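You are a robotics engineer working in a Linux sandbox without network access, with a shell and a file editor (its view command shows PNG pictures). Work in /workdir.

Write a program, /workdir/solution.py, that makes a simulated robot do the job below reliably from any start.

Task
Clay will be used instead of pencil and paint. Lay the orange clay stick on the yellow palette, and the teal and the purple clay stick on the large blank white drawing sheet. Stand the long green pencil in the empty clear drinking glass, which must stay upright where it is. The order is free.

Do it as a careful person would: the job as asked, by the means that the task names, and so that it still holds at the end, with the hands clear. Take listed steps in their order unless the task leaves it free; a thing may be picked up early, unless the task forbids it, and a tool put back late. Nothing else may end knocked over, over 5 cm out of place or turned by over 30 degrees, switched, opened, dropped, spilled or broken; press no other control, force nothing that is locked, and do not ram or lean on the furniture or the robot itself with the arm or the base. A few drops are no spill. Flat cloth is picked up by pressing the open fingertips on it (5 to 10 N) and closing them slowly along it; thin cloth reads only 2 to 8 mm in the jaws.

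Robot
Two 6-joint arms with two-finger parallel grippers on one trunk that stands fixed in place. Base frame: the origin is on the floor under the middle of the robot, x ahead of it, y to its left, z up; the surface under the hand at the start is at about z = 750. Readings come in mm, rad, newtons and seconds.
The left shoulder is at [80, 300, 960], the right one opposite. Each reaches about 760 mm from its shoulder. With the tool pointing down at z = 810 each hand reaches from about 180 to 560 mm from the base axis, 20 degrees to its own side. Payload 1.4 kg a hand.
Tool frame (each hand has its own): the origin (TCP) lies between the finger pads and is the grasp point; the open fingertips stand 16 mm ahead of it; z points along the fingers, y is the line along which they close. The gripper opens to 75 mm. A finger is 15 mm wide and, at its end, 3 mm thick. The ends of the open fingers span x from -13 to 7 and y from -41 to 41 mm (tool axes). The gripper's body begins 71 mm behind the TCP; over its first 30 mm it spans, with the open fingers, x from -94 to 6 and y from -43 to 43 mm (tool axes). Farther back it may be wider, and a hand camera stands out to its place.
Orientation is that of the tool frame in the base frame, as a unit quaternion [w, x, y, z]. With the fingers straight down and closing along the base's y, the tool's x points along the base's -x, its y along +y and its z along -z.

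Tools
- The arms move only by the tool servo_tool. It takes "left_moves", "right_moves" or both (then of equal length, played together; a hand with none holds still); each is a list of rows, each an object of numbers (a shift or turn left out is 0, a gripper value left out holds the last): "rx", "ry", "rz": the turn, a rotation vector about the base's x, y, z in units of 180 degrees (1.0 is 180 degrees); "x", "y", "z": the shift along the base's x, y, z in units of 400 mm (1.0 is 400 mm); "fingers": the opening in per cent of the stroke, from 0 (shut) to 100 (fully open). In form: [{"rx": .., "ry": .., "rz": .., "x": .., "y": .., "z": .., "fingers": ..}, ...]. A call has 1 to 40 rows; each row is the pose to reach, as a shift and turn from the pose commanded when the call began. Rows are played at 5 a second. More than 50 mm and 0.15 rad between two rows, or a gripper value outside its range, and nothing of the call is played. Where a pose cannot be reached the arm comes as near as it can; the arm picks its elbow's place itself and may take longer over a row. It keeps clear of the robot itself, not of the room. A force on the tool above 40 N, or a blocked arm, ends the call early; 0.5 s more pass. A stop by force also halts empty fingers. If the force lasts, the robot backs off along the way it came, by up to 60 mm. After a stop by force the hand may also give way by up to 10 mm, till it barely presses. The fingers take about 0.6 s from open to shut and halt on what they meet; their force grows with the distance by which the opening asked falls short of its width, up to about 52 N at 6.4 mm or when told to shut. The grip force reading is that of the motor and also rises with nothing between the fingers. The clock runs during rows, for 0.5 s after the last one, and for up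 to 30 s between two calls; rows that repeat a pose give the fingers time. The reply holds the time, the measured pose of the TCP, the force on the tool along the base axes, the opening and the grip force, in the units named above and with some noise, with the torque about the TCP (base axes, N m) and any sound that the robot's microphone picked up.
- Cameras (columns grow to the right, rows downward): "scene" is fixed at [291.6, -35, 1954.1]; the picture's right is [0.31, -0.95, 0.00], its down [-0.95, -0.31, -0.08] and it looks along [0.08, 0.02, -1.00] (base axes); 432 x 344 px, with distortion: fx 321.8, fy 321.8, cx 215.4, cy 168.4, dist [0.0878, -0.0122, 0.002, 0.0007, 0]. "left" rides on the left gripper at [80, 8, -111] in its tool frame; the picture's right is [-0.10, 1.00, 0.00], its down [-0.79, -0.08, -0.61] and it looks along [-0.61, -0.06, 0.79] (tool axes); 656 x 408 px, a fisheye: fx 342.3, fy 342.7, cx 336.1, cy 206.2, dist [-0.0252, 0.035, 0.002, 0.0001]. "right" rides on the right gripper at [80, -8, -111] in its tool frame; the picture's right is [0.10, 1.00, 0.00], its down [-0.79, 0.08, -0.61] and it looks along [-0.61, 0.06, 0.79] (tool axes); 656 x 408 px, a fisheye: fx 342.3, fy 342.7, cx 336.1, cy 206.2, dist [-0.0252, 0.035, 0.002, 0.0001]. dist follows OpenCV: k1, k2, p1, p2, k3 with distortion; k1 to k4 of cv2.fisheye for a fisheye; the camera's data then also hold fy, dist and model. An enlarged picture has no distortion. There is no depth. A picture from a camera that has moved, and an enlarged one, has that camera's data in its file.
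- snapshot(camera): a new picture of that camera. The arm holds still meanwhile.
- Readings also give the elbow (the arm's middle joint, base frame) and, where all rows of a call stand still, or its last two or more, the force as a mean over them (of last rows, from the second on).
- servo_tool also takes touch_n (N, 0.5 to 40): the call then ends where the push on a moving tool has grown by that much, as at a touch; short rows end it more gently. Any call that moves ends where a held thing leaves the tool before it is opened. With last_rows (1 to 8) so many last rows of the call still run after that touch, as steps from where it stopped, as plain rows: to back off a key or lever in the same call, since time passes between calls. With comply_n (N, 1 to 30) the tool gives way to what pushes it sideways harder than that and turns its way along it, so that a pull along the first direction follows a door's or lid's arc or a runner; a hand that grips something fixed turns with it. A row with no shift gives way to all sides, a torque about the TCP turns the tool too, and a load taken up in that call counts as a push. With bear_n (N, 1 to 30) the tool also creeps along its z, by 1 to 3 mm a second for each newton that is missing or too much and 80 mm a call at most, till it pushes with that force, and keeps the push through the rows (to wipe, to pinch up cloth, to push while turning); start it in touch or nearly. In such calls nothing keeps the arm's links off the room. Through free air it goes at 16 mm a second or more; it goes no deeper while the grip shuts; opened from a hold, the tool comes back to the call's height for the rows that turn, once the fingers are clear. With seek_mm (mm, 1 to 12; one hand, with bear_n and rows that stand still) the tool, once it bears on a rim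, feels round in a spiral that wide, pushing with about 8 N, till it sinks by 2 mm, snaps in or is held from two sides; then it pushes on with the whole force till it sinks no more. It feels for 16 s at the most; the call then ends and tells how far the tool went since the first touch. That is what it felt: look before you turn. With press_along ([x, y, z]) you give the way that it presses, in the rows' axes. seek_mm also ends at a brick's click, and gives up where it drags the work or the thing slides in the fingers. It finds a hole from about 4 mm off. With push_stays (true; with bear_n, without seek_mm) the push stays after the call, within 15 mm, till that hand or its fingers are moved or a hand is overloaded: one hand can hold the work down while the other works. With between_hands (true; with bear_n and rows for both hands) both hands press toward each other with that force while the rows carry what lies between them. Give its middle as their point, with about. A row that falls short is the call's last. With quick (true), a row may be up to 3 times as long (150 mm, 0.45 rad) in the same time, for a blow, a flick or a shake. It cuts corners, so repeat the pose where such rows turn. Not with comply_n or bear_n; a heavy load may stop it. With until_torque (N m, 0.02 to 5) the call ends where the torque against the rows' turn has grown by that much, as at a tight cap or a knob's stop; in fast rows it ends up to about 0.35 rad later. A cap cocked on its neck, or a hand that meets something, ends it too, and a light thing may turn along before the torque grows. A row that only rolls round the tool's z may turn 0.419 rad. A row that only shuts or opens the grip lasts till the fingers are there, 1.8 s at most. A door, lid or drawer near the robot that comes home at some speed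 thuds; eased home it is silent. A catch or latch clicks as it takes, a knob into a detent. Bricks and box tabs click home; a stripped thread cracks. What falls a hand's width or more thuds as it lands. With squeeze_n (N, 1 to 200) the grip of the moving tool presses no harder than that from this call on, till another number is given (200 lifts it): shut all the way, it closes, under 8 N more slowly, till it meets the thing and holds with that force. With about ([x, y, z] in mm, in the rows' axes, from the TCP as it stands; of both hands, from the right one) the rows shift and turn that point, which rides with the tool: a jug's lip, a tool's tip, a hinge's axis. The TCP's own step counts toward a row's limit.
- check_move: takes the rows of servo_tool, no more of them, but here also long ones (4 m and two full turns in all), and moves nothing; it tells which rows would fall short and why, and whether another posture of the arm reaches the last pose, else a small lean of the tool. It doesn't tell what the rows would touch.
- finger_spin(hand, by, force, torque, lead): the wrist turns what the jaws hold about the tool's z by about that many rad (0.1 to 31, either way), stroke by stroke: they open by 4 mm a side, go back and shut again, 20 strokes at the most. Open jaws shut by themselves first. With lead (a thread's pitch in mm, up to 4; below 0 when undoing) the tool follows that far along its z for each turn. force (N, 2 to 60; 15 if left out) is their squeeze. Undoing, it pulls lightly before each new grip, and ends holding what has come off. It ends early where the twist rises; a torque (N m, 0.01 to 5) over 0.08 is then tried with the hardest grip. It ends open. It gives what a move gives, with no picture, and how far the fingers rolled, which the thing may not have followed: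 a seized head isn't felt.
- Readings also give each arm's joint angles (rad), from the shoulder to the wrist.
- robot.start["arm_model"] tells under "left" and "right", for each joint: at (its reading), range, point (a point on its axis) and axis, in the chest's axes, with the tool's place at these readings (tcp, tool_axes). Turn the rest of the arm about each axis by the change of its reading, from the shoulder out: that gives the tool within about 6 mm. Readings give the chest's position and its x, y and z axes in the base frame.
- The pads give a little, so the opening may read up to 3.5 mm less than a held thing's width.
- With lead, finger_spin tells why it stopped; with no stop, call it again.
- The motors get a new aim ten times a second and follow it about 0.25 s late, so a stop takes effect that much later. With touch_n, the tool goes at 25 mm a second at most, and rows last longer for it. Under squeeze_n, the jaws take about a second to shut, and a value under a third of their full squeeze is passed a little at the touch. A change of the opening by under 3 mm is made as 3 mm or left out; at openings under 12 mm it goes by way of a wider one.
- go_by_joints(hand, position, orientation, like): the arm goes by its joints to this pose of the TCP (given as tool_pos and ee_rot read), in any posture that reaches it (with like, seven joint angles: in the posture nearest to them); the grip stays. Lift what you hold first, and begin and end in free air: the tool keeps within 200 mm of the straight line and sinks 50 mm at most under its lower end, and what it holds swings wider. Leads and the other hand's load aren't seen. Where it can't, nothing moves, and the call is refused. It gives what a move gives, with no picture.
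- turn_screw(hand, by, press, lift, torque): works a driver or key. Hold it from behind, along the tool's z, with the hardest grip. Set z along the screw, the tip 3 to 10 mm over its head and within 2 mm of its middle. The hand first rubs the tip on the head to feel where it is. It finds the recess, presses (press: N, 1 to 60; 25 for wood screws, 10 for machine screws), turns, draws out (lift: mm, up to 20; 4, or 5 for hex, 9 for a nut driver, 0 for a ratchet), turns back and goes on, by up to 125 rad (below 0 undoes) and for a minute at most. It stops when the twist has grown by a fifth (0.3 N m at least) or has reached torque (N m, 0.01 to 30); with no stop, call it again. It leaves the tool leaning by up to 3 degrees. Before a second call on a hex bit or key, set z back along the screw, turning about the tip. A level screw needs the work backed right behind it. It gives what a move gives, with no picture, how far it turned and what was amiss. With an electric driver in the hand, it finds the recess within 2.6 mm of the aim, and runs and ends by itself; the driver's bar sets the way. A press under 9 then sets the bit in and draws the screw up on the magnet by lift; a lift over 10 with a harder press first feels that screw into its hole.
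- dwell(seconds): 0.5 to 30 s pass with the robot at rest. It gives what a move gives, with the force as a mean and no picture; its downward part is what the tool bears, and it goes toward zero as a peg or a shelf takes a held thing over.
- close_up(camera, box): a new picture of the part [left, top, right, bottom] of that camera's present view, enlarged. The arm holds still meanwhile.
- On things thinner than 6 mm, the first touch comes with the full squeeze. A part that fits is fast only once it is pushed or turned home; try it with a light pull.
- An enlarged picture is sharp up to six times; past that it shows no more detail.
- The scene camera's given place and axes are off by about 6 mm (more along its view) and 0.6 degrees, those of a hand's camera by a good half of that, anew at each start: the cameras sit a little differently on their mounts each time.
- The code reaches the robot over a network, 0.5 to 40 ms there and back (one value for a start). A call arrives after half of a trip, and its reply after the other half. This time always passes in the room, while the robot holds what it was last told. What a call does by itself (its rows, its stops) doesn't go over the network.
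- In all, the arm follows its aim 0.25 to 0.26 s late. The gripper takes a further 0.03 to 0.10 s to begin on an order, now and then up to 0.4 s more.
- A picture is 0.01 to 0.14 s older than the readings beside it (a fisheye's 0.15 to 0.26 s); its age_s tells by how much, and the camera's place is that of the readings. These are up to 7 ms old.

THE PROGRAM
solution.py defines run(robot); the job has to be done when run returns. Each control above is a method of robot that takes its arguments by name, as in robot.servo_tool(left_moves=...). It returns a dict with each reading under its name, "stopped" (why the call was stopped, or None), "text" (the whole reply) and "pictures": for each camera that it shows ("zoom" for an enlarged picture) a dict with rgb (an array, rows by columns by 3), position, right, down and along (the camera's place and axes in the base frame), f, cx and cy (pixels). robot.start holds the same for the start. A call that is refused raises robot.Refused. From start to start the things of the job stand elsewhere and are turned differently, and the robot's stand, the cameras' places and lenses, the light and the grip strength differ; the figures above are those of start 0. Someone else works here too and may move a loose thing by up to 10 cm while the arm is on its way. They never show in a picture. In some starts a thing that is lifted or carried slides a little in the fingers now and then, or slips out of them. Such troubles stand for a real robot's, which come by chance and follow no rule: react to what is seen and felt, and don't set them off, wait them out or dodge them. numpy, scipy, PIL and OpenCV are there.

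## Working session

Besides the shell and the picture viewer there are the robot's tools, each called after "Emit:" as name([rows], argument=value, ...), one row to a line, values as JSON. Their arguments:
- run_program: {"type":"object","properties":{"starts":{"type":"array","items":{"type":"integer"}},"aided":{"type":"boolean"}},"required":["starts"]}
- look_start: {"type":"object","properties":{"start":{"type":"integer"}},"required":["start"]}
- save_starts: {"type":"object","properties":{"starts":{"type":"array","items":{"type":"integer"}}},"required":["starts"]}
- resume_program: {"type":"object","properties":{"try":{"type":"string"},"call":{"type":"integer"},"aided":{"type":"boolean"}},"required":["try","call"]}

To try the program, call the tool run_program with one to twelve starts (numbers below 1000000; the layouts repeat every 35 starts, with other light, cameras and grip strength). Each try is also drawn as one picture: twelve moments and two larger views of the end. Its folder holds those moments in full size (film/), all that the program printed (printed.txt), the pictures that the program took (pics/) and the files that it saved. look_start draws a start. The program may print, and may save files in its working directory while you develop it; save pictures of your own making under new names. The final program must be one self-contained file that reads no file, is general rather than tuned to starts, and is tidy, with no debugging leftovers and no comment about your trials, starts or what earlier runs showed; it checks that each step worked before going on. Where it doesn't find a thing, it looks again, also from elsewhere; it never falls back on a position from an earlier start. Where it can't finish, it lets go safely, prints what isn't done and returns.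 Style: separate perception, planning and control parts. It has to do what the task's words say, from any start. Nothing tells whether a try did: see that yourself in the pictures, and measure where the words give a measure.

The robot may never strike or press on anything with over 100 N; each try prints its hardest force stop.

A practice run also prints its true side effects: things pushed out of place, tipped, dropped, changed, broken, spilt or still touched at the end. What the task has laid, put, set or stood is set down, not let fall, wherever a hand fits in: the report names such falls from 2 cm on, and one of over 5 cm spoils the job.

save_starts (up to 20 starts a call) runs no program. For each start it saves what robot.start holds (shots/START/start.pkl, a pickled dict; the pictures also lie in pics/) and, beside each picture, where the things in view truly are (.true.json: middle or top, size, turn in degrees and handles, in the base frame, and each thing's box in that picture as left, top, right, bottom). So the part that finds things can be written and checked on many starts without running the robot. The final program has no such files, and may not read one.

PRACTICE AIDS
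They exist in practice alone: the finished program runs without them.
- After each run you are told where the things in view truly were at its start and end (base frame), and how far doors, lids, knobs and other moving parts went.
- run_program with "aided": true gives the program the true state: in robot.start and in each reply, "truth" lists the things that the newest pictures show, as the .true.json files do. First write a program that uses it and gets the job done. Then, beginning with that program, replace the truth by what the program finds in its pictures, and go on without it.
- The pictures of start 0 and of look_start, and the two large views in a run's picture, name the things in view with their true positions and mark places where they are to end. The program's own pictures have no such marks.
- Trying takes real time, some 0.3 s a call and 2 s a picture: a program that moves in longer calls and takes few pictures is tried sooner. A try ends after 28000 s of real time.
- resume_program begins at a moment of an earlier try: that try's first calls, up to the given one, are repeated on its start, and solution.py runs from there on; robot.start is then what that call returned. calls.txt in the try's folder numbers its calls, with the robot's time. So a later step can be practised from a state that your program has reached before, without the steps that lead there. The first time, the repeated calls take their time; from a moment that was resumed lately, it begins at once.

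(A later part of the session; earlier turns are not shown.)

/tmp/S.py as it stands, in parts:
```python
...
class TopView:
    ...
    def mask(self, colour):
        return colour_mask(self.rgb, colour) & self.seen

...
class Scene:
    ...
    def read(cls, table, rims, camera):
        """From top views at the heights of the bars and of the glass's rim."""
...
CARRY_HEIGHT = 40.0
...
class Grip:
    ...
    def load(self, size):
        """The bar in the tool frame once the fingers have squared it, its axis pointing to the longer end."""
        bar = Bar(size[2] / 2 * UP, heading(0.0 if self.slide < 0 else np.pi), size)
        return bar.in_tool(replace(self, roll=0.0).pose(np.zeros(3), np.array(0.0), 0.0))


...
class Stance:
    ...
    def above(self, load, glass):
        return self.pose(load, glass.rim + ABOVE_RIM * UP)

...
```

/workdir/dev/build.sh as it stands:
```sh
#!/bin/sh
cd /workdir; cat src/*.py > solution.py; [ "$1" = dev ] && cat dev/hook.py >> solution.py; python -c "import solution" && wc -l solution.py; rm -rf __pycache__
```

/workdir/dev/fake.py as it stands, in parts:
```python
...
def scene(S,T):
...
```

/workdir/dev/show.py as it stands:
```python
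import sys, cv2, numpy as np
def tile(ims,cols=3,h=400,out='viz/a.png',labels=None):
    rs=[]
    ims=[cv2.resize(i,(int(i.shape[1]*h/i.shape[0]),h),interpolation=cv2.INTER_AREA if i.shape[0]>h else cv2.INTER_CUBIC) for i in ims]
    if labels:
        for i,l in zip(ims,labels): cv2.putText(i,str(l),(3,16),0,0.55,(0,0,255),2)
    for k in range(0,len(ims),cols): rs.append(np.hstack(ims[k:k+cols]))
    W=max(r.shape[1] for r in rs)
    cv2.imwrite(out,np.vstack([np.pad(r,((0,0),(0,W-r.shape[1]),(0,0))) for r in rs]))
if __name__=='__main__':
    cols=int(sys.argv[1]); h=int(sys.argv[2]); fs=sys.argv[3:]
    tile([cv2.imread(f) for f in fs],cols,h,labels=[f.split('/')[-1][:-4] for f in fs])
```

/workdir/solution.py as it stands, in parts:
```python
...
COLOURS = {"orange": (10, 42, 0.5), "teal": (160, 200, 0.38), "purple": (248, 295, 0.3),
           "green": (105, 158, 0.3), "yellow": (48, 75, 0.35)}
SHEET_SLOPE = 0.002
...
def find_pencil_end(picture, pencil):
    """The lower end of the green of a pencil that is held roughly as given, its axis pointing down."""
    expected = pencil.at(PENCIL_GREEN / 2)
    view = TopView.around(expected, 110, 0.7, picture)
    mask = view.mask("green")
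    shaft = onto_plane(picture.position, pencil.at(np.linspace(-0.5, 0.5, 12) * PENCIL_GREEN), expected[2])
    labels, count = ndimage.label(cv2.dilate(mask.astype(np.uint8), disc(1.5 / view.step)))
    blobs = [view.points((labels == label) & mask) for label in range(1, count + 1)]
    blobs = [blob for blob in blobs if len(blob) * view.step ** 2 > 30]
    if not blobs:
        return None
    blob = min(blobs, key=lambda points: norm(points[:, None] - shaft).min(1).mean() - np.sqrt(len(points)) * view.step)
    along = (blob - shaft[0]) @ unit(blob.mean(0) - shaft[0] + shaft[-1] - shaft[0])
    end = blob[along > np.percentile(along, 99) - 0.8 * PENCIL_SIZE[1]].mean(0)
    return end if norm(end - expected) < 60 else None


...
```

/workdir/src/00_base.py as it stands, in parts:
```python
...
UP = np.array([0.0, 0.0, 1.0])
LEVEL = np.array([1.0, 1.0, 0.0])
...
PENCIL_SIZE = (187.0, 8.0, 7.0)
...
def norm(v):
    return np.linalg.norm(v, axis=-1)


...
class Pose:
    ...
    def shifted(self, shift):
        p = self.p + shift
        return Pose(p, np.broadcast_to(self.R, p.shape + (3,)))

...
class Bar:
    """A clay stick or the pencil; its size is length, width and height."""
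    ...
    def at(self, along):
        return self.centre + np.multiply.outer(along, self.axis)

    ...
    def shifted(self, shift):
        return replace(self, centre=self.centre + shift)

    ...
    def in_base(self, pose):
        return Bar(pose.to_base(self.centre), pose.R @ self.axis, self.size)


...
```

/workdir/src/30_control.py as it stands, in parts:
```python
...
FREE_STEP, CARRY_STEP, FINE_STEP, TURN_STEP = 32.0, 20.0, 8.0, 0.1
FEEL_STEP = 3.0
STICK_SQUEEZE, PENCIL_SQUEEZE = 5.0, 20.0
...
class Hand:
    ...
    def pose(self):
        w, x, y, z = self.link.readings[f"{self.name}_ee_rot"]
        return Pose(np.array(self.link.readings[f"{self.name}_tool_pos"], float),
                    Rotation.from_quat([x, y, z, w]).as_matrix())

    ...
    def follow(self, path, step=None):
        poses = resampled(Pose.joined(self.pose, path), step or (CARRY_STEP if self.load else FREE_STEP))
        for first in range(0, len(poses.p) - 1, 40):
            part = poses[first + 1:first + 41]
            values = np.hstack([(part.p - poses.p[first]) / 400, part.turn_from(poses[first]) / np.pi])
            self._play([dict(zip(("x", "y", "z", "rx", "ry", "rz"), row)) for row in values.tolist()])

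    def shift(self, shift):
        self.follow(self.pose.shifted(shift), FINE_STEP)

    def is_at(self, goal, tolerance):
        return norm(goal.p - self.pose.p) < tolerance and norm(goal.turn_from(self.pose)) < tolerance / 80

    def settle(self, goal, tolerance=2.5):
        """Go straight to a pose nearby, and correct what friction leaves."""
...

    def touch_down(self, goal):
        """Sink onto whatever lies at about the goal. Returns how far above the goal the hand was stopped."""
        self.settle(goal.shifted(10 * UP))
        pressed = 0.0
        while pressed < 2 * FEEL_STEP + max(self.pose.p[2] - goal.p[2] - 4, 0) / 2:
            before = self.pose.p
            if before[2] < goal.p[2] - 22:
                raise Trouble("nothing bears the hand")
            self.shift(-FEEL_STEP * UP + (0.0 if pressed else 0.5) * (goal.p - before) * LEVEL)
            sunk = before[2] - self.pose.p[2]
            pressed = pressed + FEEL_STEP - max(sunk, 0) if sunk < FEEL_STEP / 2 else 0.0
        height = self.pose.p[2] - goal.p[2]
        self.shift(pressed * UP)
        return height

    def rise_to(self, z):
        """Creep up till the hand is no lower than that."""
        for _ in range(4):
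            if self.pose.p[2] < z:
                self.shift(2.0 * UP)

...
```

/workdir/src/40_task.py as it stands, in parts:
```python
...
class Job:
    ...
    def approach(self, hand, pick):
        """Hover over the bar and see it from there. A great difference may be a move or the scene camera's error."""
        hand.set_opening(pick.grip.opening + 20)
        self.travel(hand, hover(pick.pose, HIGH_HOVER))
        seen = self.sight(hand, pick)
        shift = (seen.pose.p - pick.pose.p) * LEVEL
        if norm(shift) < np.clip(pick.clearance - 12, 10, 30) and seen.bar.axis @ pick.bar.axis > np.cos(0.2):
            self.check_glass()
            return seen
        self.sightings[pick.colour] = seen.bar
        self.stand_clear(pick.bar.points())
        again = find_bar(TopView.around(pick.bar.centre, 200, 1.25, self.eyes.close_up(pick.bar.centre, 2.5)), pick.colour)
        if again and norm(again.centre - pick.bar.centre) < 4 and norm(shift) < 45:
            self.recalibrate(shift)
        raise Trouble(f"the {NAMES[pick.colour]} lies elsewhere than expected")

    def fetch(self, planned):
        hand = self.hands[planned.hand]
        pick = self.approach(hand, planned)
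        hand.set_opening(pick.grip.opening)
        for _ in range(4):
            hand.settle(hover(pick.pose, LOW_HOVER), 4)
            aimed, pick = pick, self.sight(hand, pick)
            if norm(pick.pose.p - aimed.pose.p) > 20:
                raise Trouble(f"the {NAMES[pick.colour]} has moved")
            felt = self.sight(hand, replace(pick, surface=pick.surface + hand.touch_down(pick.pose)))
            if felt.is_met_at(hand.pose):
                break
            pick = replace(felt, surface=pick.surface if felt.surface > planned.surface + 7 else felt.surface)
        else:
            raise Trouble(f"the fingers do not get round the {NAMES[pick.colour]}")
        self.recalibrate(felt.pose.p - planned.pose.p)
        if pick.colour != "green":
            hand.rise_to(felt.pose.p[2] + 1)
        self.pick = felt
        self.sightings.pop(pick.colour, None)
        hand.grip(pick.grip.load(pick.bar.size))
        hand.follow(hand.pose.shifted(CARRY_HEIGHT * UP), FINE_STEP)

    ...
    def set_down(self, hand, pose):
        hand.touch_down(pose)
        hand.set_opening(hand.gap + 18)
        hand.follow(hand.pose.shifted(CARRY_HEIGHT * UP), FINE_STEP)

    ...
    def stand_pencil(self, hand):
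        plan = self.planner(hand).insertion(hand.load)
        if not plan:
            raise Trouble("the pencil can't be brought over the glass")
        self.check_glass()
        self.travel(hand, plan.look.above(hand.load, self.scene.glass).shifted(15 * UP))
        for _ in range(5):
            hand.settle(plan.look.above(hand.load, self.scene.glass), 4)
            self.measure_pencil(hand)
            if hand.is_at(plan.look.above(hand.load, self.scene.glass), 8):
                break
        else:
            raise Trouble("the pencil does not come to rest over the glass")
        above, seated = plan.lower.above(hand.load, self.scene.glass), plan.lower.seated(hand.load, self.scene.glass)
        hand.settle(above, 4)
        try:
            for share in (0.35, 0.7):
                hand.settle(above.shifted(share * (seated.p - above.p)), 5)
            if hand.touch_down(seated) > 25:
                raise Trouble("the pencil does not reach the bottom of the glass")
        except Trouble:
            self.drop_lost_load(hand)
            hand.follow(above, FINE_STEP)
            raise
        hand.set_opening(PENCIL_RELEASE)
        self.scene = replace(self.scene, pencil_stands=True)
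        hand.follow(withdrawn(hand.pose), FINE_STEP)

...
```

```bash
cd /workdir && wc -l src/*.py && sed -n 1,105p runs/006_start3/trace.txt | cut -c1-190
```

```text
  200 src/00_base.py
  450 src/10_perception.py
  113 src/20_arm.py
  302 src/21_planning.py
  122 src/30_control.py
  284 src/40_task.py
 1471 total
  0 .(P[396.2, 300.9, 985.0]tilt0) =  err[-0.7, 0.8, -4.2] at z980.8 F[-3.6, -0.4, -2.8] gap 74.9
  1 .(P[393.2, -300.1, 985.0]tilt1) =  err[-0.7, 0.2, -4.3] at z980.7 F[-2.7, 0.1, -3.3] gap 74.9
  2 survey()
  2  stand_clear(arr(606, 3))
  2   travel(left, P[152.1, 111.3, 985.0]tilt0)
  2    .(path->P[152.1, 111.3, 985.0]tilt0) =  err[0.0, 0.3, 4.5] at z989.5 F[2.0, -0.8, 2.5] gap 74.9
  3   travel(right, P[160.4, -188.5, 985.0]tilt0)
  3    .(path->P[160.4, -188.5, 985.0]tilt0) =  err[2.4, 1.3, 4.4] at z989.4 F[2.7, -0.2, -1.1] gap 74.9
 13  =  or[487.0, -222.0] te[601.0, 10.0] pu[527.0, 269.0] gr[471.0, -49.0] pa[310.0, -373.0] sh[418.0, 89.0] V[645.0, -141.2] V[585.4, -436.7] stands=False
 13 choose() = Pick(purple,left,cost0.5,c90,Bar[526.9, 268.8, 755.0][0.78, -0.63, -0.0],s0 p12 r0 o45 surf750.0)
 13 fetch(Pick(purple,left,cost0.5,c90,Bar[526.9, 268.8, 755.0][0.78, -0.63, -0.0],s0 p12 r0 o45 surf750.0))
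 13  open(65.0) =  gap 65.1
 14  travel(left, P[511.6, 281.3, 847.6]tilt12)
 14   .(path->P[511.6, 281.3, 847.6]tilt12) =  err[-1.3, -2.1, 2.4] at z850.0 F[-9.7, 0.6, -0.9] gap 65.1
 15  sight(left, Pick(purple,left,cost0.5,c90,Bar[526.9, 268.8, 755.0][0.78, -0.63, -0.0],s0 p12 r0 o45 surf750.0)) = Pick(purple,left,cost0.5,c90,Bar[515.7, 280.0, 755.0][0.76, -0.65, -0.0]
 16  check_glass() = 
 17  open(45.0) =  gap 45.1
 18  settle(P[509.5, 285.3, 792.8]tilt12, 4)
 18   .(P[509.5, 285.3, 792.8]tilt12, 8.0) =  err[4.4, 0.1, 3.6] at z796.4 F[0.0, -1.1, 1.6] gap 45.1
 19   .(P[509.5, 285.3, 792.8]tilt12, 8.0) =  err[-2.9, 1.2, -5.0] at z787.8 F[-0.6, -0.6, 0.4] gap 45.1
 20   .(P[509.5, 285.3, 792.8]tilt12, 8.0) =  err[-2.4, 0.6, -3.6] at z789.2 F[0.4, -0.4, 0.2] gap 45.1
 21   .(P[509.5, 285.3, 792.8]tilt12, 8.0) =  err[1.4, 0.2, 0.4] at z793.2 F[3.9, 0.5, -0.8] gap 45.1
 22  sight(left, Pick(purple,left,cost0.5,c90,Bar[515.7, 280.0, 755.0][0.76, -0.65, -0.0],s0 p12 r0 o45 surf750.0)) = Pick(purple,left,cost0.5,c90,Bar[515.5, 276.8, 755.0][0.76, -0.65, -0.0]
 23  touch_down(P[511.6, 280.2, 767.1]tilt12)
 23   settle(P[511.6, 280.2, 777.1]tilt12)
 23    .(P[511.6, 280.2, 777.1]tilt12, 8.0) =  err[4.8, 2.6, 9.5] at z786.6 F[-0.8, 0.6, 0.9] gap 45.1
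 24    .(P[511.6, 280.2, 777.1]tilt12, 8.0) =  err[-0.8, -1.9, -2.2] at z774.9 F[3.2, -0.1, -0.3] gap 45.1
 25    .(P[511.6, 280.2, 777.1]tilt12, 8.0) =  err[-3.3, -0.8, -2.3] at z774.8 F[-6.1, 0.7, 0.7] gap 45.1
 26    .(P[511.6, 280.2, 777.1]tilt12, 8.0) =  err[0.7, -0.5, -2.1] at z775.0 F[-3.1, 0.2, 0.5] gap 45.1
 27   .(P[511.9, 280.0, 772.0]tilt12, 8.0) =  err[0.8, 0.2, 2.8] at z774.8 F[-2.8, 0.6, 1.3] gap 45.1
 28   .(P[512.7, 280.2, 771.8]tilt12, 8.0) =  err[1.7, -1.4, 2.1] at z773.9 F[-3.8, 0.2, 3.1] gap 45.1
 29   .(P[514.4, 278.8, 770.9]tilt12, 8.0) =  err[-0.2, 1.0, -0.7] at z770.2 F[0.7, -0.4, 1.3] gap 45.1
 30   .(P[512.9, 280.0, 767.2]tilt12, 8.0) =  err[1.4, -0.2, 0.9] at z768.1 F[1.1, 0.4, 1.5] gap 45.1
 31   .(P[512.9, 280.0, 765.1]tilt12, 8.0) =  err[-0.7, -0.3, 0.4] at z765.5 F[-0.5, 0.2, 1.8] gap 45.1
 32   .(P[511.9, 280.0, 762.5]tilt12, 8.0) =  err[0.5, 0.1, 2.5] at z765.0 F[-1.6, 0.4, 3.6] gap 45.1
 33   .(P[512.4, 280.1, 762.0]tilt12, 8.0) =  err[0.2, -0.1, 2.8] at z764.8 F[1.5, 0.2, 3.9] gap 44.8
 34   .(P[512.6, 280.0, 761.8]tilt12, 8.0) =  err[0.0, 0.4, 2.8] at z764.6 F[0.1, -0.2, 5.4] gap 44.8
 35   .(P[512.6, 280.4, 772.7]tilt12, 8.0) =  err[-0.1, -0.5, -7.7] at z765.0 F[-1.5, -1.0, 2.3] gap 44.8
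 36   = -2.5
 36  sight(left, Pick(purple,left,cost0.5,c90,Bar[515.5, 276.8, 755.0][0.76, -0.65, -0.0],s0 p12 r0 o45 surf747.5)) = Pick(purple,left,cost0.5,c90,Bar[516.3, 276.2, 752.5][0.76, -0.65, -0.0]
 37  recalibrate([-10.6, 7.5, -2.5]) = 
 37  rise_to(765.6)
 37   .(P[512.5, 279.9, 767.0]tilt12, 8.0) =  err[0.1, 0.4, -1.9] at z765.1 F[1.8, -0.6, 2.4] gap 44.8
 38   .(P[512.6, 280.3, 767.1]tilt12, 8.0) =  err[-0.1, -0.2, -1.9] at z765.2 F[1.4, -0.8, 0.5] gap 45.1
 39   .(P[512.5, 280.1, 767.2]tilt12, 8.0) =  err[0.0, 0.3, -1.9] at z765.3 F[1.4, 0.4, 1.1] gap 45.1
 40   .(P[512.5, 280.4, 767.3]tilt12, 8.0) =  err[0.1, 0.2, -1.8] at z765.5 F[4.6, -0.8, 0.5] gap 45.1
 41  grip(Bar[-2.6, 0.0, 12.9][0.98, 0.0, -0.21]) =  gap 18.2 F 5.5
 43  .(P[510.6, 281.1, 805.2]tilt12, 8.0) =  err[-6.3, 0.1, -9.1] at z796.1 F[0.0, 0.0, -2.5] gap 18.2
 44 lay_stick(left)
 44  travel(left, P[453.2, 163.7, 799.1]tilt12)
 44   .(path->P[504.3, 281.2, 830.0]tilt11) =  err[-0.5, 0.4, 0.8] at z830.8 F[-0.4, -0.3, -2.3] gap 18.2
 45   .(path->P[453.2, 163.7, 830.0]tilt12) =  err[4.1, 0.1, 3.4] at z833.4 F[8.7, -2.7, 0.2] gap 18.2
 46   .(path->P[453.2, 163.7, 799.1]tilt12) =  err[5.0, -1.6, 12.9] at z812.0 F[0.4, 1.1, 2.5] gap 18.2
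 48  check_glass() = 
 49  set_down(left, P[453.2, 163.7, 767.1]tilt12)
 49   touch_down(P[453.2, 163.7, 767.1]tilt12)
 49    settle(P[453.2, 163.7, 777.1]tilt12)
 49     .(P[453.2, 163.7, 777.1]tilt12, 8.0) =  err[-2.0, 0.8, -3.1] at z774.0 F[-7.8, 3.5, 2.1] gap 18.2
 50     .(P[453.2, 163.7, 777.1]tilt12, 8.0) =  err[-3.2, 0.9, -2.7] at z774.4 F[-5.0, 1.7, -1.0] gap 18.2
 51     .(P[453.2, 163.7, 777.1]tilt12, 8.0) =  err[-1.1, 0.0, -1.5] at z775.6 F[-4.4, 0.4, 0.5] gap 18.2
 52    .(P[452.7, 163.7, 772.6]tilt12, 8.0) =  err[0.1, 0.0, 2.3] at z774.9 F[-4.8, 2.5, 1.2] gap 18.2
 53    .(P[452.8, 163.7, 771.9]tilt12, 8.0) =  err[1.2, -0.1, 1.2] at z773.1 F[-2.1, -0.3, 1.6] gap 18.2
 54    .(P[453.6, 163.6, 770.1]tilt12, 8.0) =  err[1.7, -1.2, 0.3] at z770.4 F[0.0, 0.2, 1.4] gap 18.2
 55    .(P[454.3, 163.0, 767.4]tilt12, 8.0) =  err[1.6, -0.8, 1.2] at z768.6 F[0.5, -0.8, 2.6] gap 18.2
 56    .(P[454.6, 162.9, 765.6]tilt13, 8.0) =  err[1.0, -0.1, 0.2] at z765.8 F[-1.0, 0.3, 2.6] gap 18.2
 57    .(P[454.4, 163.2, 762.8]tilt13, 8.0) =  err[1.0, -0.4, 2.8] at z765.6 F[1.5, -0.1, 5.6] gap 17.8
 58    .(P[455.4, 162.8, 762.6]tilt13, 8.0) =  err[0.1, -0.1, 3.0] at z765.6 F[2.5, -0.2, 5.3] gap 17.8
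 59    .(P[455.5, 162.7, 762.6]tilt13, 8.0) =  err[-0.1, 0.0, 2.7] at z765.3 F[1.6, -0.3, 8.1] gap 17.8
 60    .(P[455.4, 162.7, 773.8]tilt13, 8.0) =  err[0.2, 0.5, -7.9] at z765.9 F[1.7, -1.0, 3.2] gap 17.8
 61    = -1.8
 61   open(35.8) =  gap 36.0
 62   .(P[455.1, 162.6, 806.0]tilt13, 8.0) =  err[-6.8, 3.2, -13.5] at z792.5 F[3.9, -1.7, -3.8] gap 36.0
 63 survey()
 63  stand_clear(arr(248, 3))
 63   travel(left, P[270.0, 300.0, 985.0]tilt0)
 63    .(path->P[270.0, 300.0, 985.0]tilt0) =  err[2.1, -0.5, 4.8] at z989.8 F[-0.9, -0.6, -2.9] gap 36.0
 70  =  or[477.0, -215.0] te[590.0, 17.0] pu[462.0, 160.0] gr[460.0, -42.0] pa[300.0, -366.0] sh[411.0, 102.0] V[635.0, -133.8] V[574.9, -429.1] stands=False
 70 choose() = Pick(orange,right,cost1.3,c56,Bar[476.9, -214.6, 755.0][0.77, -0.64, -0.0],s0 p12 r0 o45 surf750.0)
 70 fetch(Pick(orange,right,cost1.3,c56,Bar[476.9, -214.6, 755.0][0.77, -0.64, -0.0],s0 p12 r0 o45 surf750.0))
 70  open(65.0) =  gap 65.1
 71  travel(right, P[461.7, -201.9, 847.6]tilt12)
 71   .(path->P[461.7, -201.9, 847.6]tilt12) =  err[-3.7, 0.2, 2.3] at z849.9 F[-3.6, -0.3, 0.3] gap 65.1
 72  sight(right, Pick(orange,right,cost1.3,c56,Bar[476.9, -214.6, 755.0][0.77, -0.64, -0.0],s0 p12 r0 o45 surf750.0)) = Pick(orange,right,cost1.3,c56,Bar[465.3, -207.7, 755.0][0.7, -0.72, -
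 73  check_glass() = 
 74  open(45.0) =  gap 45.1
 75  settle(P[459.7, -201.8, 792.8]tilt12, 4)
 75   .(P[459.7, -201.8, 792.8]tilt12, 8.0) =  err[4.5, 0.9, 3.1] at z795.9 F[-6.3, -1.2, 1.9] gap 45.1
 76   .(P[459.7, -201.8, 792.8]tilt12, 8.0) =  err[-0.2, 0.2, -1.6] at z791.2 F[0.7, 0.3, 1.1] gap 45.1
 77  sight(right, Pick(orange,right,cost1.3,c56,Bar[465.3, -207.7, 755.0][0.7, -0.72, -0.0],s0 p12 r0 o45 surf750.0)) = Pick(orange,right,cost1.3,c56,Bar[466.6, -207.2, 755.0][0.71, -0.71, -
 78  touch_down(P[462.9, -203.5, 767.1]tilt12)
 78   settle(P[462.9, -203.5, 777.1]tilt12)
 78    .(P[462.9, -203.5, 777.1]tilt12, 8.0) =  err[0.1, 0.1, 0.7] at z777.8 F[2.5, 1.6, 1.1] gap 45.1
 79   .(P[463.0, -203.4, 774.8]tilt12, 8.0) =  err[1.2, 0.4, 1.6] at z776.4 F[0.8, 0.0, 2.1] gap 45.1
 80   .(P[464.2, -203.0, 773.4]tilt12, 8.0) =  err[-0.8, -0.2, -0.1] at z773.3 F[-0.1, 0.5, 1.4] gap 45.1
 81   .(P[463.2, -203.3, 770.3]tilt12, 8.0) =  err[0.3, -0.9, 0.3] at z770.6 F[-0.1, 0.8, 1.4] gap 45.1
 82   .(P[463.2, -203.8, 767.6]tilt12, 8.0) =  err[1.1, -0.2, 0.8] at z768.4 F[0.4, 1.0, 1.8] gap 45.1
 83   .(P[463.6, -203.7, 765.4]tilt12, 8.0) =  err[-0.1, 0.0, -1.0] at z764.4 F[2.2, 1.2, 2.8] gap 45.1
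 84   .(P[463.2, -203.6, 761.4]tilt12, 8.0) =  err[0.3, -0.1, 2.9] at z764.3 F[-0.1, -0.6, 3.9] gap 45.1
 85   .(P[463.5, -203.7, 761.3]tilt12, 8.0) =  err[-0.1, 0.2, 3.0] at z764.3 F[2.2, 1.0, 4.6] gap 45.1
 86   .(P[463.4, -203.5, 761.3]tilt12, 8.0) =  err[0.0, 0.0, 2.8] at z764.1 F[2.6, 0.2, 7.6] gap 45.1
 87   .(P[463.4, -203.5, 772.8]tilt12, 8.0) =  err[0.0, -0.2, -8.3] at z764.5 F[3.4, 1.1, 3.3] gap 45.1
 88   = -3.0
 88  sight(right, Pick(orange,right,cost1.3,c56,Bar[466.6, -207.2, 755.0][0.71, -0.71, -0.0],s0 p12 r0 o45 surf747.0)) = Pick(orange,right,cost1.3,c56,Bar[470.6, -209.7, 752.0][0.72, -0.69, 
 89  recalibrate([-6.1, 5.1, -3.0]) = 
 89  rise_to(765.1)
```

View /workdir/runs/006_start3/film.png

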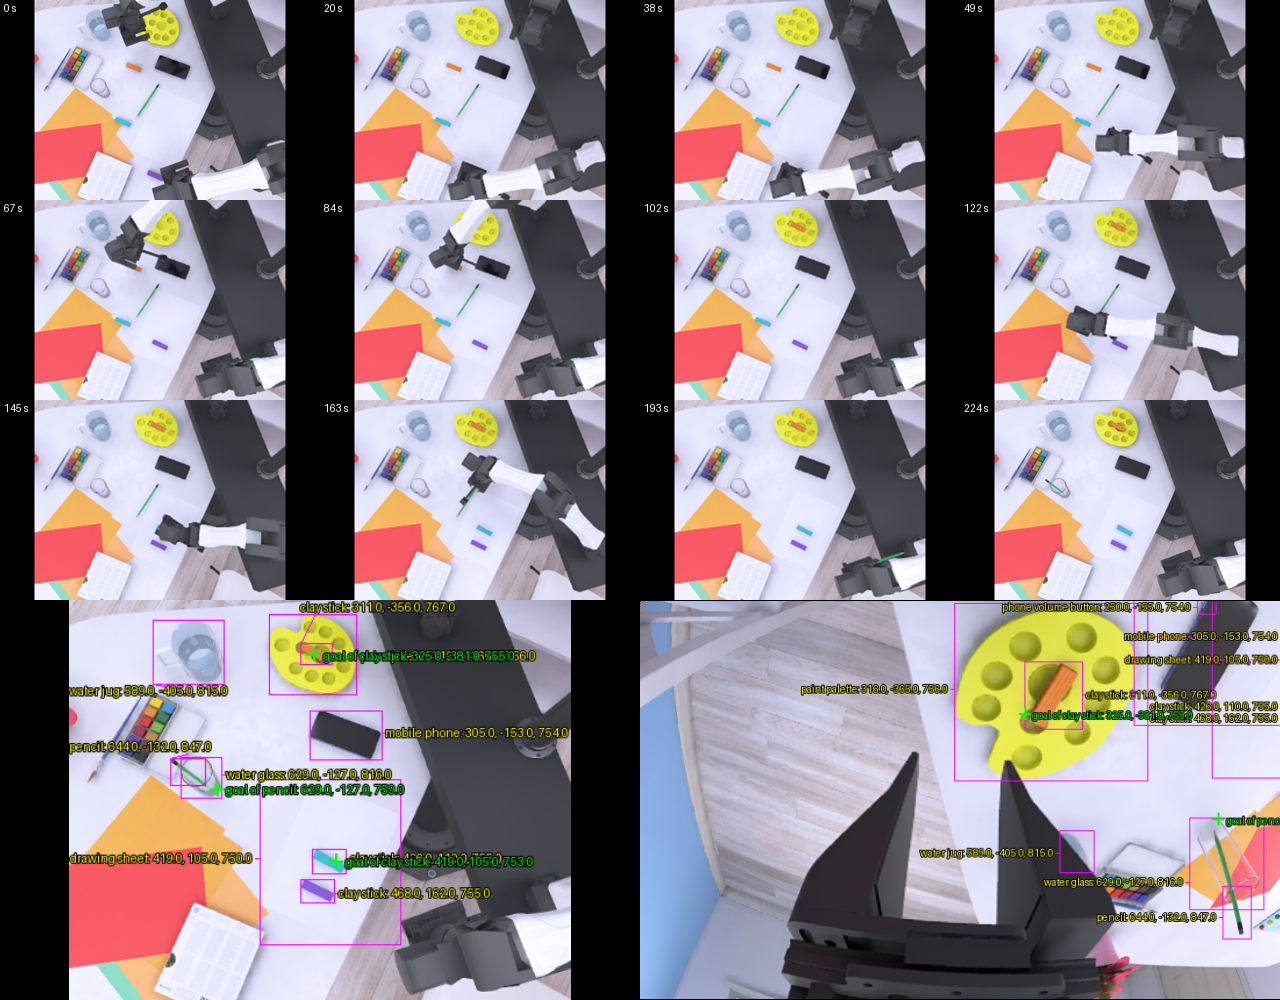

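```bash
cd /workdir && cat > dev/tr.py <<'E'
import sys,re,glob
d=sorted(glob.glob('runs/*'+sys.argv[1]))[-1]; a,b=(int(sys.argv[2]),int(sys.argv[3])) if len(sys.argv)>3 else (0,9999); dots=len(sys.argv)>4
for l in open(d+'/trace.txt'):
    l=l.rstrip()
    m=re.match(r'\s*(\d+) ',l)
    if m and not a<=int(m[1])<=b: continue
    if not dots and re.match(r'\s*\d+ +(\.\(|settle|open|rise|check_glass\(\) = $|stand_clear|fetch|set_down)',l): continue
    l=re.sub(r'sight\(\w+, Pick\(.*?surf([\d.]+)\)\) = Pick\(.*?(Bar.*?\].*?\]).*',r'sight@\1 = \2',l)
    print(l.replace(', ',',')[:200])
E
python dev/tr.py 006_start3 90 227; python dev/tr.py 006_start3 198 222 d | grep -v settle; ls runs/006_start3/pics | tr '\n' ' '
```

```text
 93  grip(Bar[-2.6,0.0,12.9][0.98,0.0,-0.21]) =  gap 18.2 F 5.0
 96 lay_stick(right)
 96  travel(right,P[301.3,-345.4,811.1]tilt12)
 98  check_glass() =
 99   touch_down(P[301.3,-345.4,779.1]tilt12)
109    = -2.9
111 survey()
111   travel(right,P[238.1,-411.3,985.0]tilt0)
118  =  or[304.0,-371.0] te[584.0,22.0] pu[455.0,165.0] gr[454.0,-37.0] pa[301.0,-356.0] sh[404.0,106.0] V[628.8,-128.8] V[568.7,-424.0] stands=False
118 choose() = Pick(teal,left,cost1.4,c68,Bar[584.2,22.3,755.0][0.77,-0.63,-0.0],s0 p32 r0 o45 surf750.0)
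119  travel(left,P[549.0,51.0,838.6]tilt32)
120  sight@750.0 = Bar[583.0,24.0,755.0][0.77,-0.64,-0.0]
121  check_glass() =
125  sight@750.0 = Bar[584.7,21.9,755.0][0.77,-0.63,-0.0]
126  touch_down(P[578.2,27.2,767.3]tilt32)
136   = -3.4
136  sight@746.6 = Bar[587.8,18.8,751.6][0.78,-0.63,-0.0]
137  recalibrate([3.6,-3.5,-3.4]) =
141  grip(Bar[-0.6,0.0,14.8][0.85,0.0,-0.53]) =  gap 18.5 F 3.3
144 lay_stick(left)
144  travel(left,P[412.7,119.9,799.3]tilt32)
148  check_glass() =
149   touch_down(P[412.7,119.9,767.3]tilt32)
158    = -4.7
160 survey()
160   travel(left,P[270.0,300.0,985.0]tilt0)
167  =  or[308.0,-375.0] te[423.0,108.0] pu[465.0,161.0] gr[458.0,-41.0] pa[304.0,-360.0] sh[414.0,104.0] V[632.5,-132.5] V[572.2,-427.3] stands=False
167 choose() = Pick(green,left,cost13.6,c81,Bar[458.2,-40.8,755.0][-0.75,-0.66,-0.0],s62 p0 r7 o34 surf750.0)
168  travel(left,P[407.7,-71.9,847.4]tilt7)
169  sight@750.0 = Bar[462.6,-36.3,753.5][-0.78,-0.62,-0.0]
170  check_glass() =
174  sight@750.0 = Bar[464.0,-36.1,753.5][-0.77,-0.63,-0.0]
175  touch_down(P[418.0,-72.2,765.9]tilt7)
182   = 5.3
182  sight@755.3 = Bar[466.1,-34.0,758.8][-0.77,-0.63,0.0]
183  recalibrate([6.7,8.3,5.3]) =
183  grip(Bar[58.5,0.0,12.5][1.0,0.0,0.0]) =  gap 5.9 F 21.5
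186 stand_pencil(left)
186  check_glass() =
187  travel(left,P[601.0,-121.0,1076.6]tilt100)
191  measure(left)
192   find_end(Bar[623.4,-125.7,1006.8][0.18,-0.01,-0.98]) =
192   !! the pencil's low end is not to be seen
192  !! the pencil's low end is not to be seen
192 survey()
192   travel(left,P[270.0,300.0,985.0]tilt0)
199  =  or[314.0,-366.0] te[430.0,117.0] pu[472.0,170.0] pa[311.0,-352.0] sh[422.0,112.0] V[638.8,-123.8] V[579.0,-419.2] stands=False
199 stand_pencil(left)
199  check_glass() =
200  travel(left,P[600.5,-120.5,1076.6]tilt100)
202  measure(left)
203   find_end(Bar[622.0,-124.1,1008.0][0.17,-0.0,-0.99]) = [643.0,-129.3,934.6]
203   =  Bar[58.4,-1.2,16.6][1.0,-0.02,0.07] low [647.0,-130.0,917.8] V[639.2,-124.2]
207  touch_down(P[626.9,-120.8,911.8]tilt86)
218   = -9.9
220 survey()
220   travel(left,P[270.0,300.0,985.0]tilt0)
227  =  or[314.0,-366.0] te[430.0,117.0] pu[472.0,170.0] pa[311.0,-352.0] sh[422.0,112.0] V[638.8,-123.8] V[578.7,-419.9] stands=True
227 wind_up()
199  =  or[314.0,-366.0] te[430.0,117.0] pu[472.0,170.0] pa[311.0,-352.0] sh[422.0,112.0] V[638.8,-123.8] V[579.0,-419.2] stands=False
199 stand_pencil(left)
199  check_glass() =
200  travel(left,P[600.5,-120.5,1076.6]tilt100)
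200   .(path->P[600.5,-120.5,1076.6]tilt100) =  err[-1.5,5.6,-4.2] at z1072.4 F[-5.4,6.5,-0.1] gap 5.9
201   .(P[600.5,-120.5,1061.6]tilt100,8.0) =  err[-0.3,-0.2,2.0] at z1063.6 F[-4.6,4.9,0.9] gap 5.9
202  measure(left)
203   find_end(Bar[622.0,-124.1,1008.0][0.17,-0.0,-0.99]) = [643.0,-129.3,934.6]
203   =  Bar[58.4,-1.2,16.6][1.0,-0.02,0.07] low [647.0,-130.0,917.8] V[639.2,-124.2]
203   .(P[626.9,-120.8,1066.8]tilt86,8.0) =  err[-3.2,-4.7,2.3] at z1069.1 F[-11.1,10.0,-2.8] gap 5.9
204   .(P[626.9,-120.8,1066.8]tilt86,8.0) =  err[-0.0,-1.0,2.4] at z1069.2 F[-0.5,-1.3,-0.3] gap 5.9
205   .(P[626.9,-120.8,1012.6]tilt86,8.0) =  err[0.1,-0.9,3.5] at z1016.1 F[-9.6,8.4,-1.0] gap 5.9
206   .(P[626.9,-120.8,958.3]tilt86,8.0) =  err[1.6,0.1,0.4] at z958.7 F[-0.5,-0.3,2.6] gap 5.9
207  touch_down(P[626.9,-120.8,911.8]tilt86)
207    .(P[626.9,-120.8,921.8]tilt86,8.0) =  err[0.9,0.0,0.7] at z922.5 F[1.6,-2.2,2.6] gap 5.9
208   .(P[627.4,-120.8,919.5]tilt86,8.0) =  err[-0.4,-0.1,0.0] at z919.5 F[0.0,0.6,2.5] gap 5.9
209   .(P[627.0,-120.9,916.5]tilt86,8.0) =  err[-0.3,0.1,-2.3] at z914.2 F[-1.3,0.1,1.6] gap 5.9
210   .(P[626.8,-120.8,911.2]tilt86,8.0) =  err[0.4,-0.2,0.1] at z911.3 F[-1.7,0.3,1.6] gap 5.9
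211   .(P[627.1,-120.9,908.3]tilt86,8.0) =  err[-0.2,0.3,-0.1] at z908.2 F[4.7,-4.4,0.0] gap 5.9
212   .(P[626.9,-120.7,905.2]tilt86,8.0) =  err[0.1,0.2,-0.1] at z905.1 F[-3.6,3.2,2.4] gap 5.9
213   .(P[627.0,-120.7,902.1]tilt86,8.0) =  err[-0.2,-0.2,-0.1] at z902.0 F[-3.3,3.5,2.1] gap 5.9
214   .(P[626.9,-120.9,899.0]tilt86,8.0) =  err[-0.8,-1.3,3.8] at z902.8 F[3.5,-2.7,0.1] gap 5.9
215   .(P[626.1,-122.2,899.8]tilt86,8.0) =  err[1.4,0.5,2.3] at z902.1 F[-1.7,1.0,3.4] gap 5.9
216   .(P[627.5,-121.7,899.1]tilt87,8.0) =  err[0.4,-0.1,2.8] at z901.9 F[-1.8,2.7,3.1] gap 5.9
217   .(P[627.9,-121.8,910.0]tilt87,8.0) =  err[0.2,0.6,-7.6] at z902.4 F[0.3,-0.7,0.1] gap 5.9
218   = -9.9
218  open(50.0) =  gap 50.4
219  .(P[555.0,-100.9,913.7]tilt86,8.0) =  err[0.4,2.5,-14.4] at z899.3 F[5.3,-4.5,-3.7] gap 50.4
220 survey()
220  stand_clear(arr(230,3))
220   travel(left,P[270.0,300.0,985.0]tilt0)
220    .(path->P[270.0,300.0,985.0]tilt0) =  err[-0.4,-3.3,7.8] at z992.8 F[-2.0,0.6,-2.1] gap 50.4
000_left.json 000_left.png 000_right.json 000_right.png 000_scene.json 000_scene.png 006_zoom.json 006_zoom.png 007_zoom.json 007_zoom.png 008_zoom.json 008_zoom.png 009_zoom.json 009_zoom.png 010_zoom.json 010_zoom.png 011_zoom.json 011_zoom.png 012_zoom.json 012_zoom.png 013_zoom.json 013_zoom.png 014_zoom.json 014_zoom.png 018_left.json 018_left.png 019_zoom.json 019_zoom.png 026_left.json 026_left.png 042_left.json 042_left.png 055_left.json 055_left.png 056_zoom.json 056_zoom.png 075_zoom.json 075_zoom.png 076_zoom.json 076_zoom.png 077_zoom.json 077_zoom.png 078_zoom.json 078_zoom.png 079_zoom.json 079_zoom.png 080_zoom.json 080_zoom.png 084_right.json 084_right.png 085_zoom.json 085_zoom.png 089_right.json 089_right.png 102_right.json 102_right.png 113_right.json 113_right.png 114_zoom.json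 114_zoom.png 130_zoom.json 130_zoom.png 131_zoom.json 131_zoom.png 132_zoom.json 132_zoom.png 133_zoom.json 133_zoom.png 134_zoom.json 134_zoom.png 135_zoom.json 135_zoom.png 139_left.json 139_left.png 140_zoom.json 140_zoom.png 144_left.json 144_left.png 157_left.json 157_left.png 169_left.json 169_left.png 170_zoom.json 170_zoom.png 185_zoom.json 185_zoom.png 186_zoom.json 186_zoom.png 187_zoom.json 187_zoom.png 188_zoom.json 188_zoom.png 189_zoom.json 189_zoom.png 190_zoom.json 190_zoom.png 194_left.json 194_left.png 195_zoom.json 195_zoom.png 200_left.json 200_left.png 208_left.json 208_left.png 213_zoom.json 213_zoom.png 219_zoom.json 219_zoom.png 221_zoom.json 221_zoom.png 222_zoom.json 222_zoom.png 223_zoom.json 223_zoom.png 224_zoom.json 224_zoom.png 225_zoom.json 225_zoom.png 226_zoom.json 226_zoom.png 227_zoom.json 227_zoom.png 231_zoom.json 231_zoom.png 252_zoom.json 252_zoom.png 253_zoom.json 253_zoom.png 254_zoom.json 254_zoom.png 255_zoom.json 255_zoom.png 256_zoom.json 256_zoom.png 257_zoom.json 257_zoom.png 
```

```bash
cd /workdir && cd runs/006_start3/pics && python ../../../dev/show.py 0 0 2>/dev/null; cd /workdir; python dev/show.py 3 330 $(for n in 219_zoom 231_zoom 208_left 157_left 113_right 144_left; do echo runs/006_start3/pics/$n.png; done); sed -n '1,8p;200,212p' runs/006_start3/calls.txt | cut -c1-150
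```

```text
1 1.3 s servo_tool
2 2.6 s servo_tool
3 5.8 s servo_tool
4 8.2 s servo_tool
5 8.2 s close_up
6 8.3 s close_up
7 8.3 s close_up
8 8.3 s close_up
200 193.2 s close_up
201 199.5 s servo_tool
202 200.4 s servo_tool
203 200.5 s close_up
204 201.9 s servo_tool
205 202.8 s servo_tool
206 204.9 s servo_tool
207 207.0 s servo_tool
208 208.5 s servo_tool
209 209.2 s servo_tool
210 209.9 s servo_tool
211 210.6 s servo_tool
212 211.3 s servo_tool
```

View /workdir/viz/a.png

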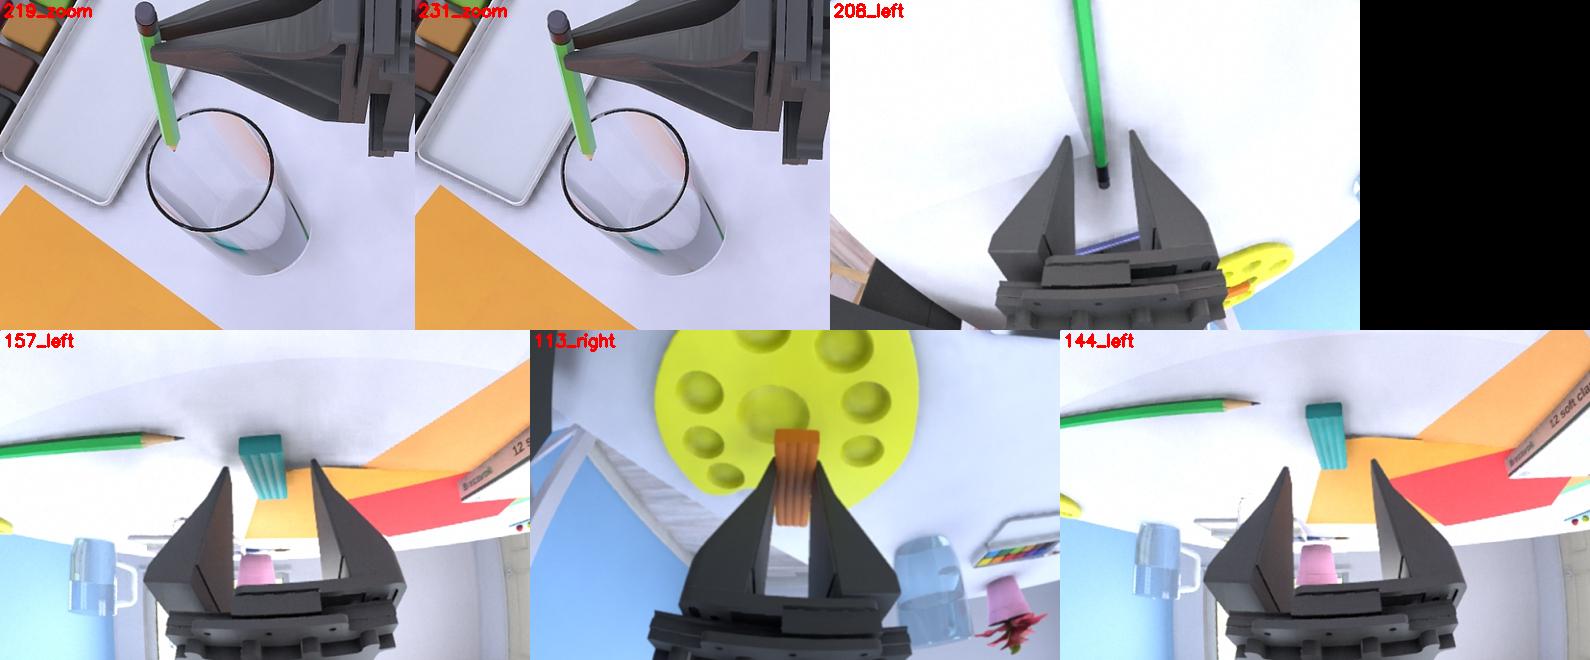

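```bash
cd /workdir && python - <<'E'
import re
def sub(f,*pairs):
    s=open(f).read()
    for a,b in pairs:
        assert a in s,a
        s=s.replace(a,b)
    open(f,'w').write(s)
sub('src/10_perception.py',
('''"green": (105, 158, 0.3), "yellow": (48, 75, 0.35)}''','''"green": (105, 158, 0.3), "upright green": (78, 160, 0.22), "yellow": (48, 75, 0.35)}'''),
('''    mask = view.mask("green")
    shaft''','''    mask = view.mask("upright green")
    shaft'''),
('''    mask = view.mask("green")
    labels''','''    mask = view.mask("upright green")
    labels'''))
sub('src/30_control.py',
('''    def touch_down(self, goal):
        """Sink onto whatever lies at about the goal. Returns how far above the goal the hand was stopped."""
        self.settle(goal.shifted(10 * UP))
        pressed = 0.0
        while pressed < 2 * FEEL_STEP + max(self.pose.p[2] - goal.p[2] - 4, 0) / 2:
''','''    def touch_down(self, goal, press):
        """Sink onto whatever lies at about the goal, till the command is so many mm ahead of the hand.

        Returns how far above the goal the hand was stopped.
        """
        self.settle(goal.shifted(10 * UP), 3.5)
        pressed = 0.0
        while pressed < press + np.clip(self.pose.p[2] - goal.p[2] - 1, 0, 7):
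'''),
('''    def rise_to(self, z):''','''    def lift(self):
        self.settle(self.pose.shifted(CARRY_HEIGHT * UP), 7)

    def rise_to(self, z):'''),
('FEEL_STEP = 3.0','FEEL_STEP, LIGHT_TOUCH, FIRM_TOUCH = 3.0, 2.0, 4.5'))
sub('src/40_task.py',
('hand.follow(hand.pose.shifted(CARRY_HEIGHT * UP), FINE_STEP)','hand.lift()'),
('hand.touch_down(pick.pose)','hand.touch_down(pick.pose, FIRM_TOUCH)'),
('hand.touch_down(pose)','hand.touch_down(pose, LIGHT_TOUCH)'),
('hand.touch_down(seated)','hand.touch_down(seated, LIGHT_TOUCH)'),
('''        if norm(shift) < np.clip(pick.clearance - 12, 10, 30) and''','''        tolerance = np.clip(pick.clearance - 12, 10, 16 if self.eyes.shift.any() else 30)
        if norm(shift) < tolerance and'''),
('''            if hand.is_at(plan.look.above(hand.load, self.scene.glass), 8):
''','''            if norm((hand.load.in_base(hand.pose).at(PENCIL_SIZE[0] / 2) - self.scene.glass.rim) * LEVEL) < 7:
'''))
E
cp /dev/stdin dev/ed.py <<'E'
def sub(f,*pairs):
    f='/workdir/src/'+f; s=open(f).read()
    for a,b in pairs:
        assert a in s,a
        s=s.replace(a,b)
    open(f,'w').write(s)
def cut(f,a,b,new):
    f='/workdir/src/'+f; s=open(f).read(); i=s.index(a); j=s.index(b,i) if b else len(s); open(f,'w').write(s[:i]+new+s[j:])
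E
dev/build.sh dev
```

```text
1535 solution.py
```

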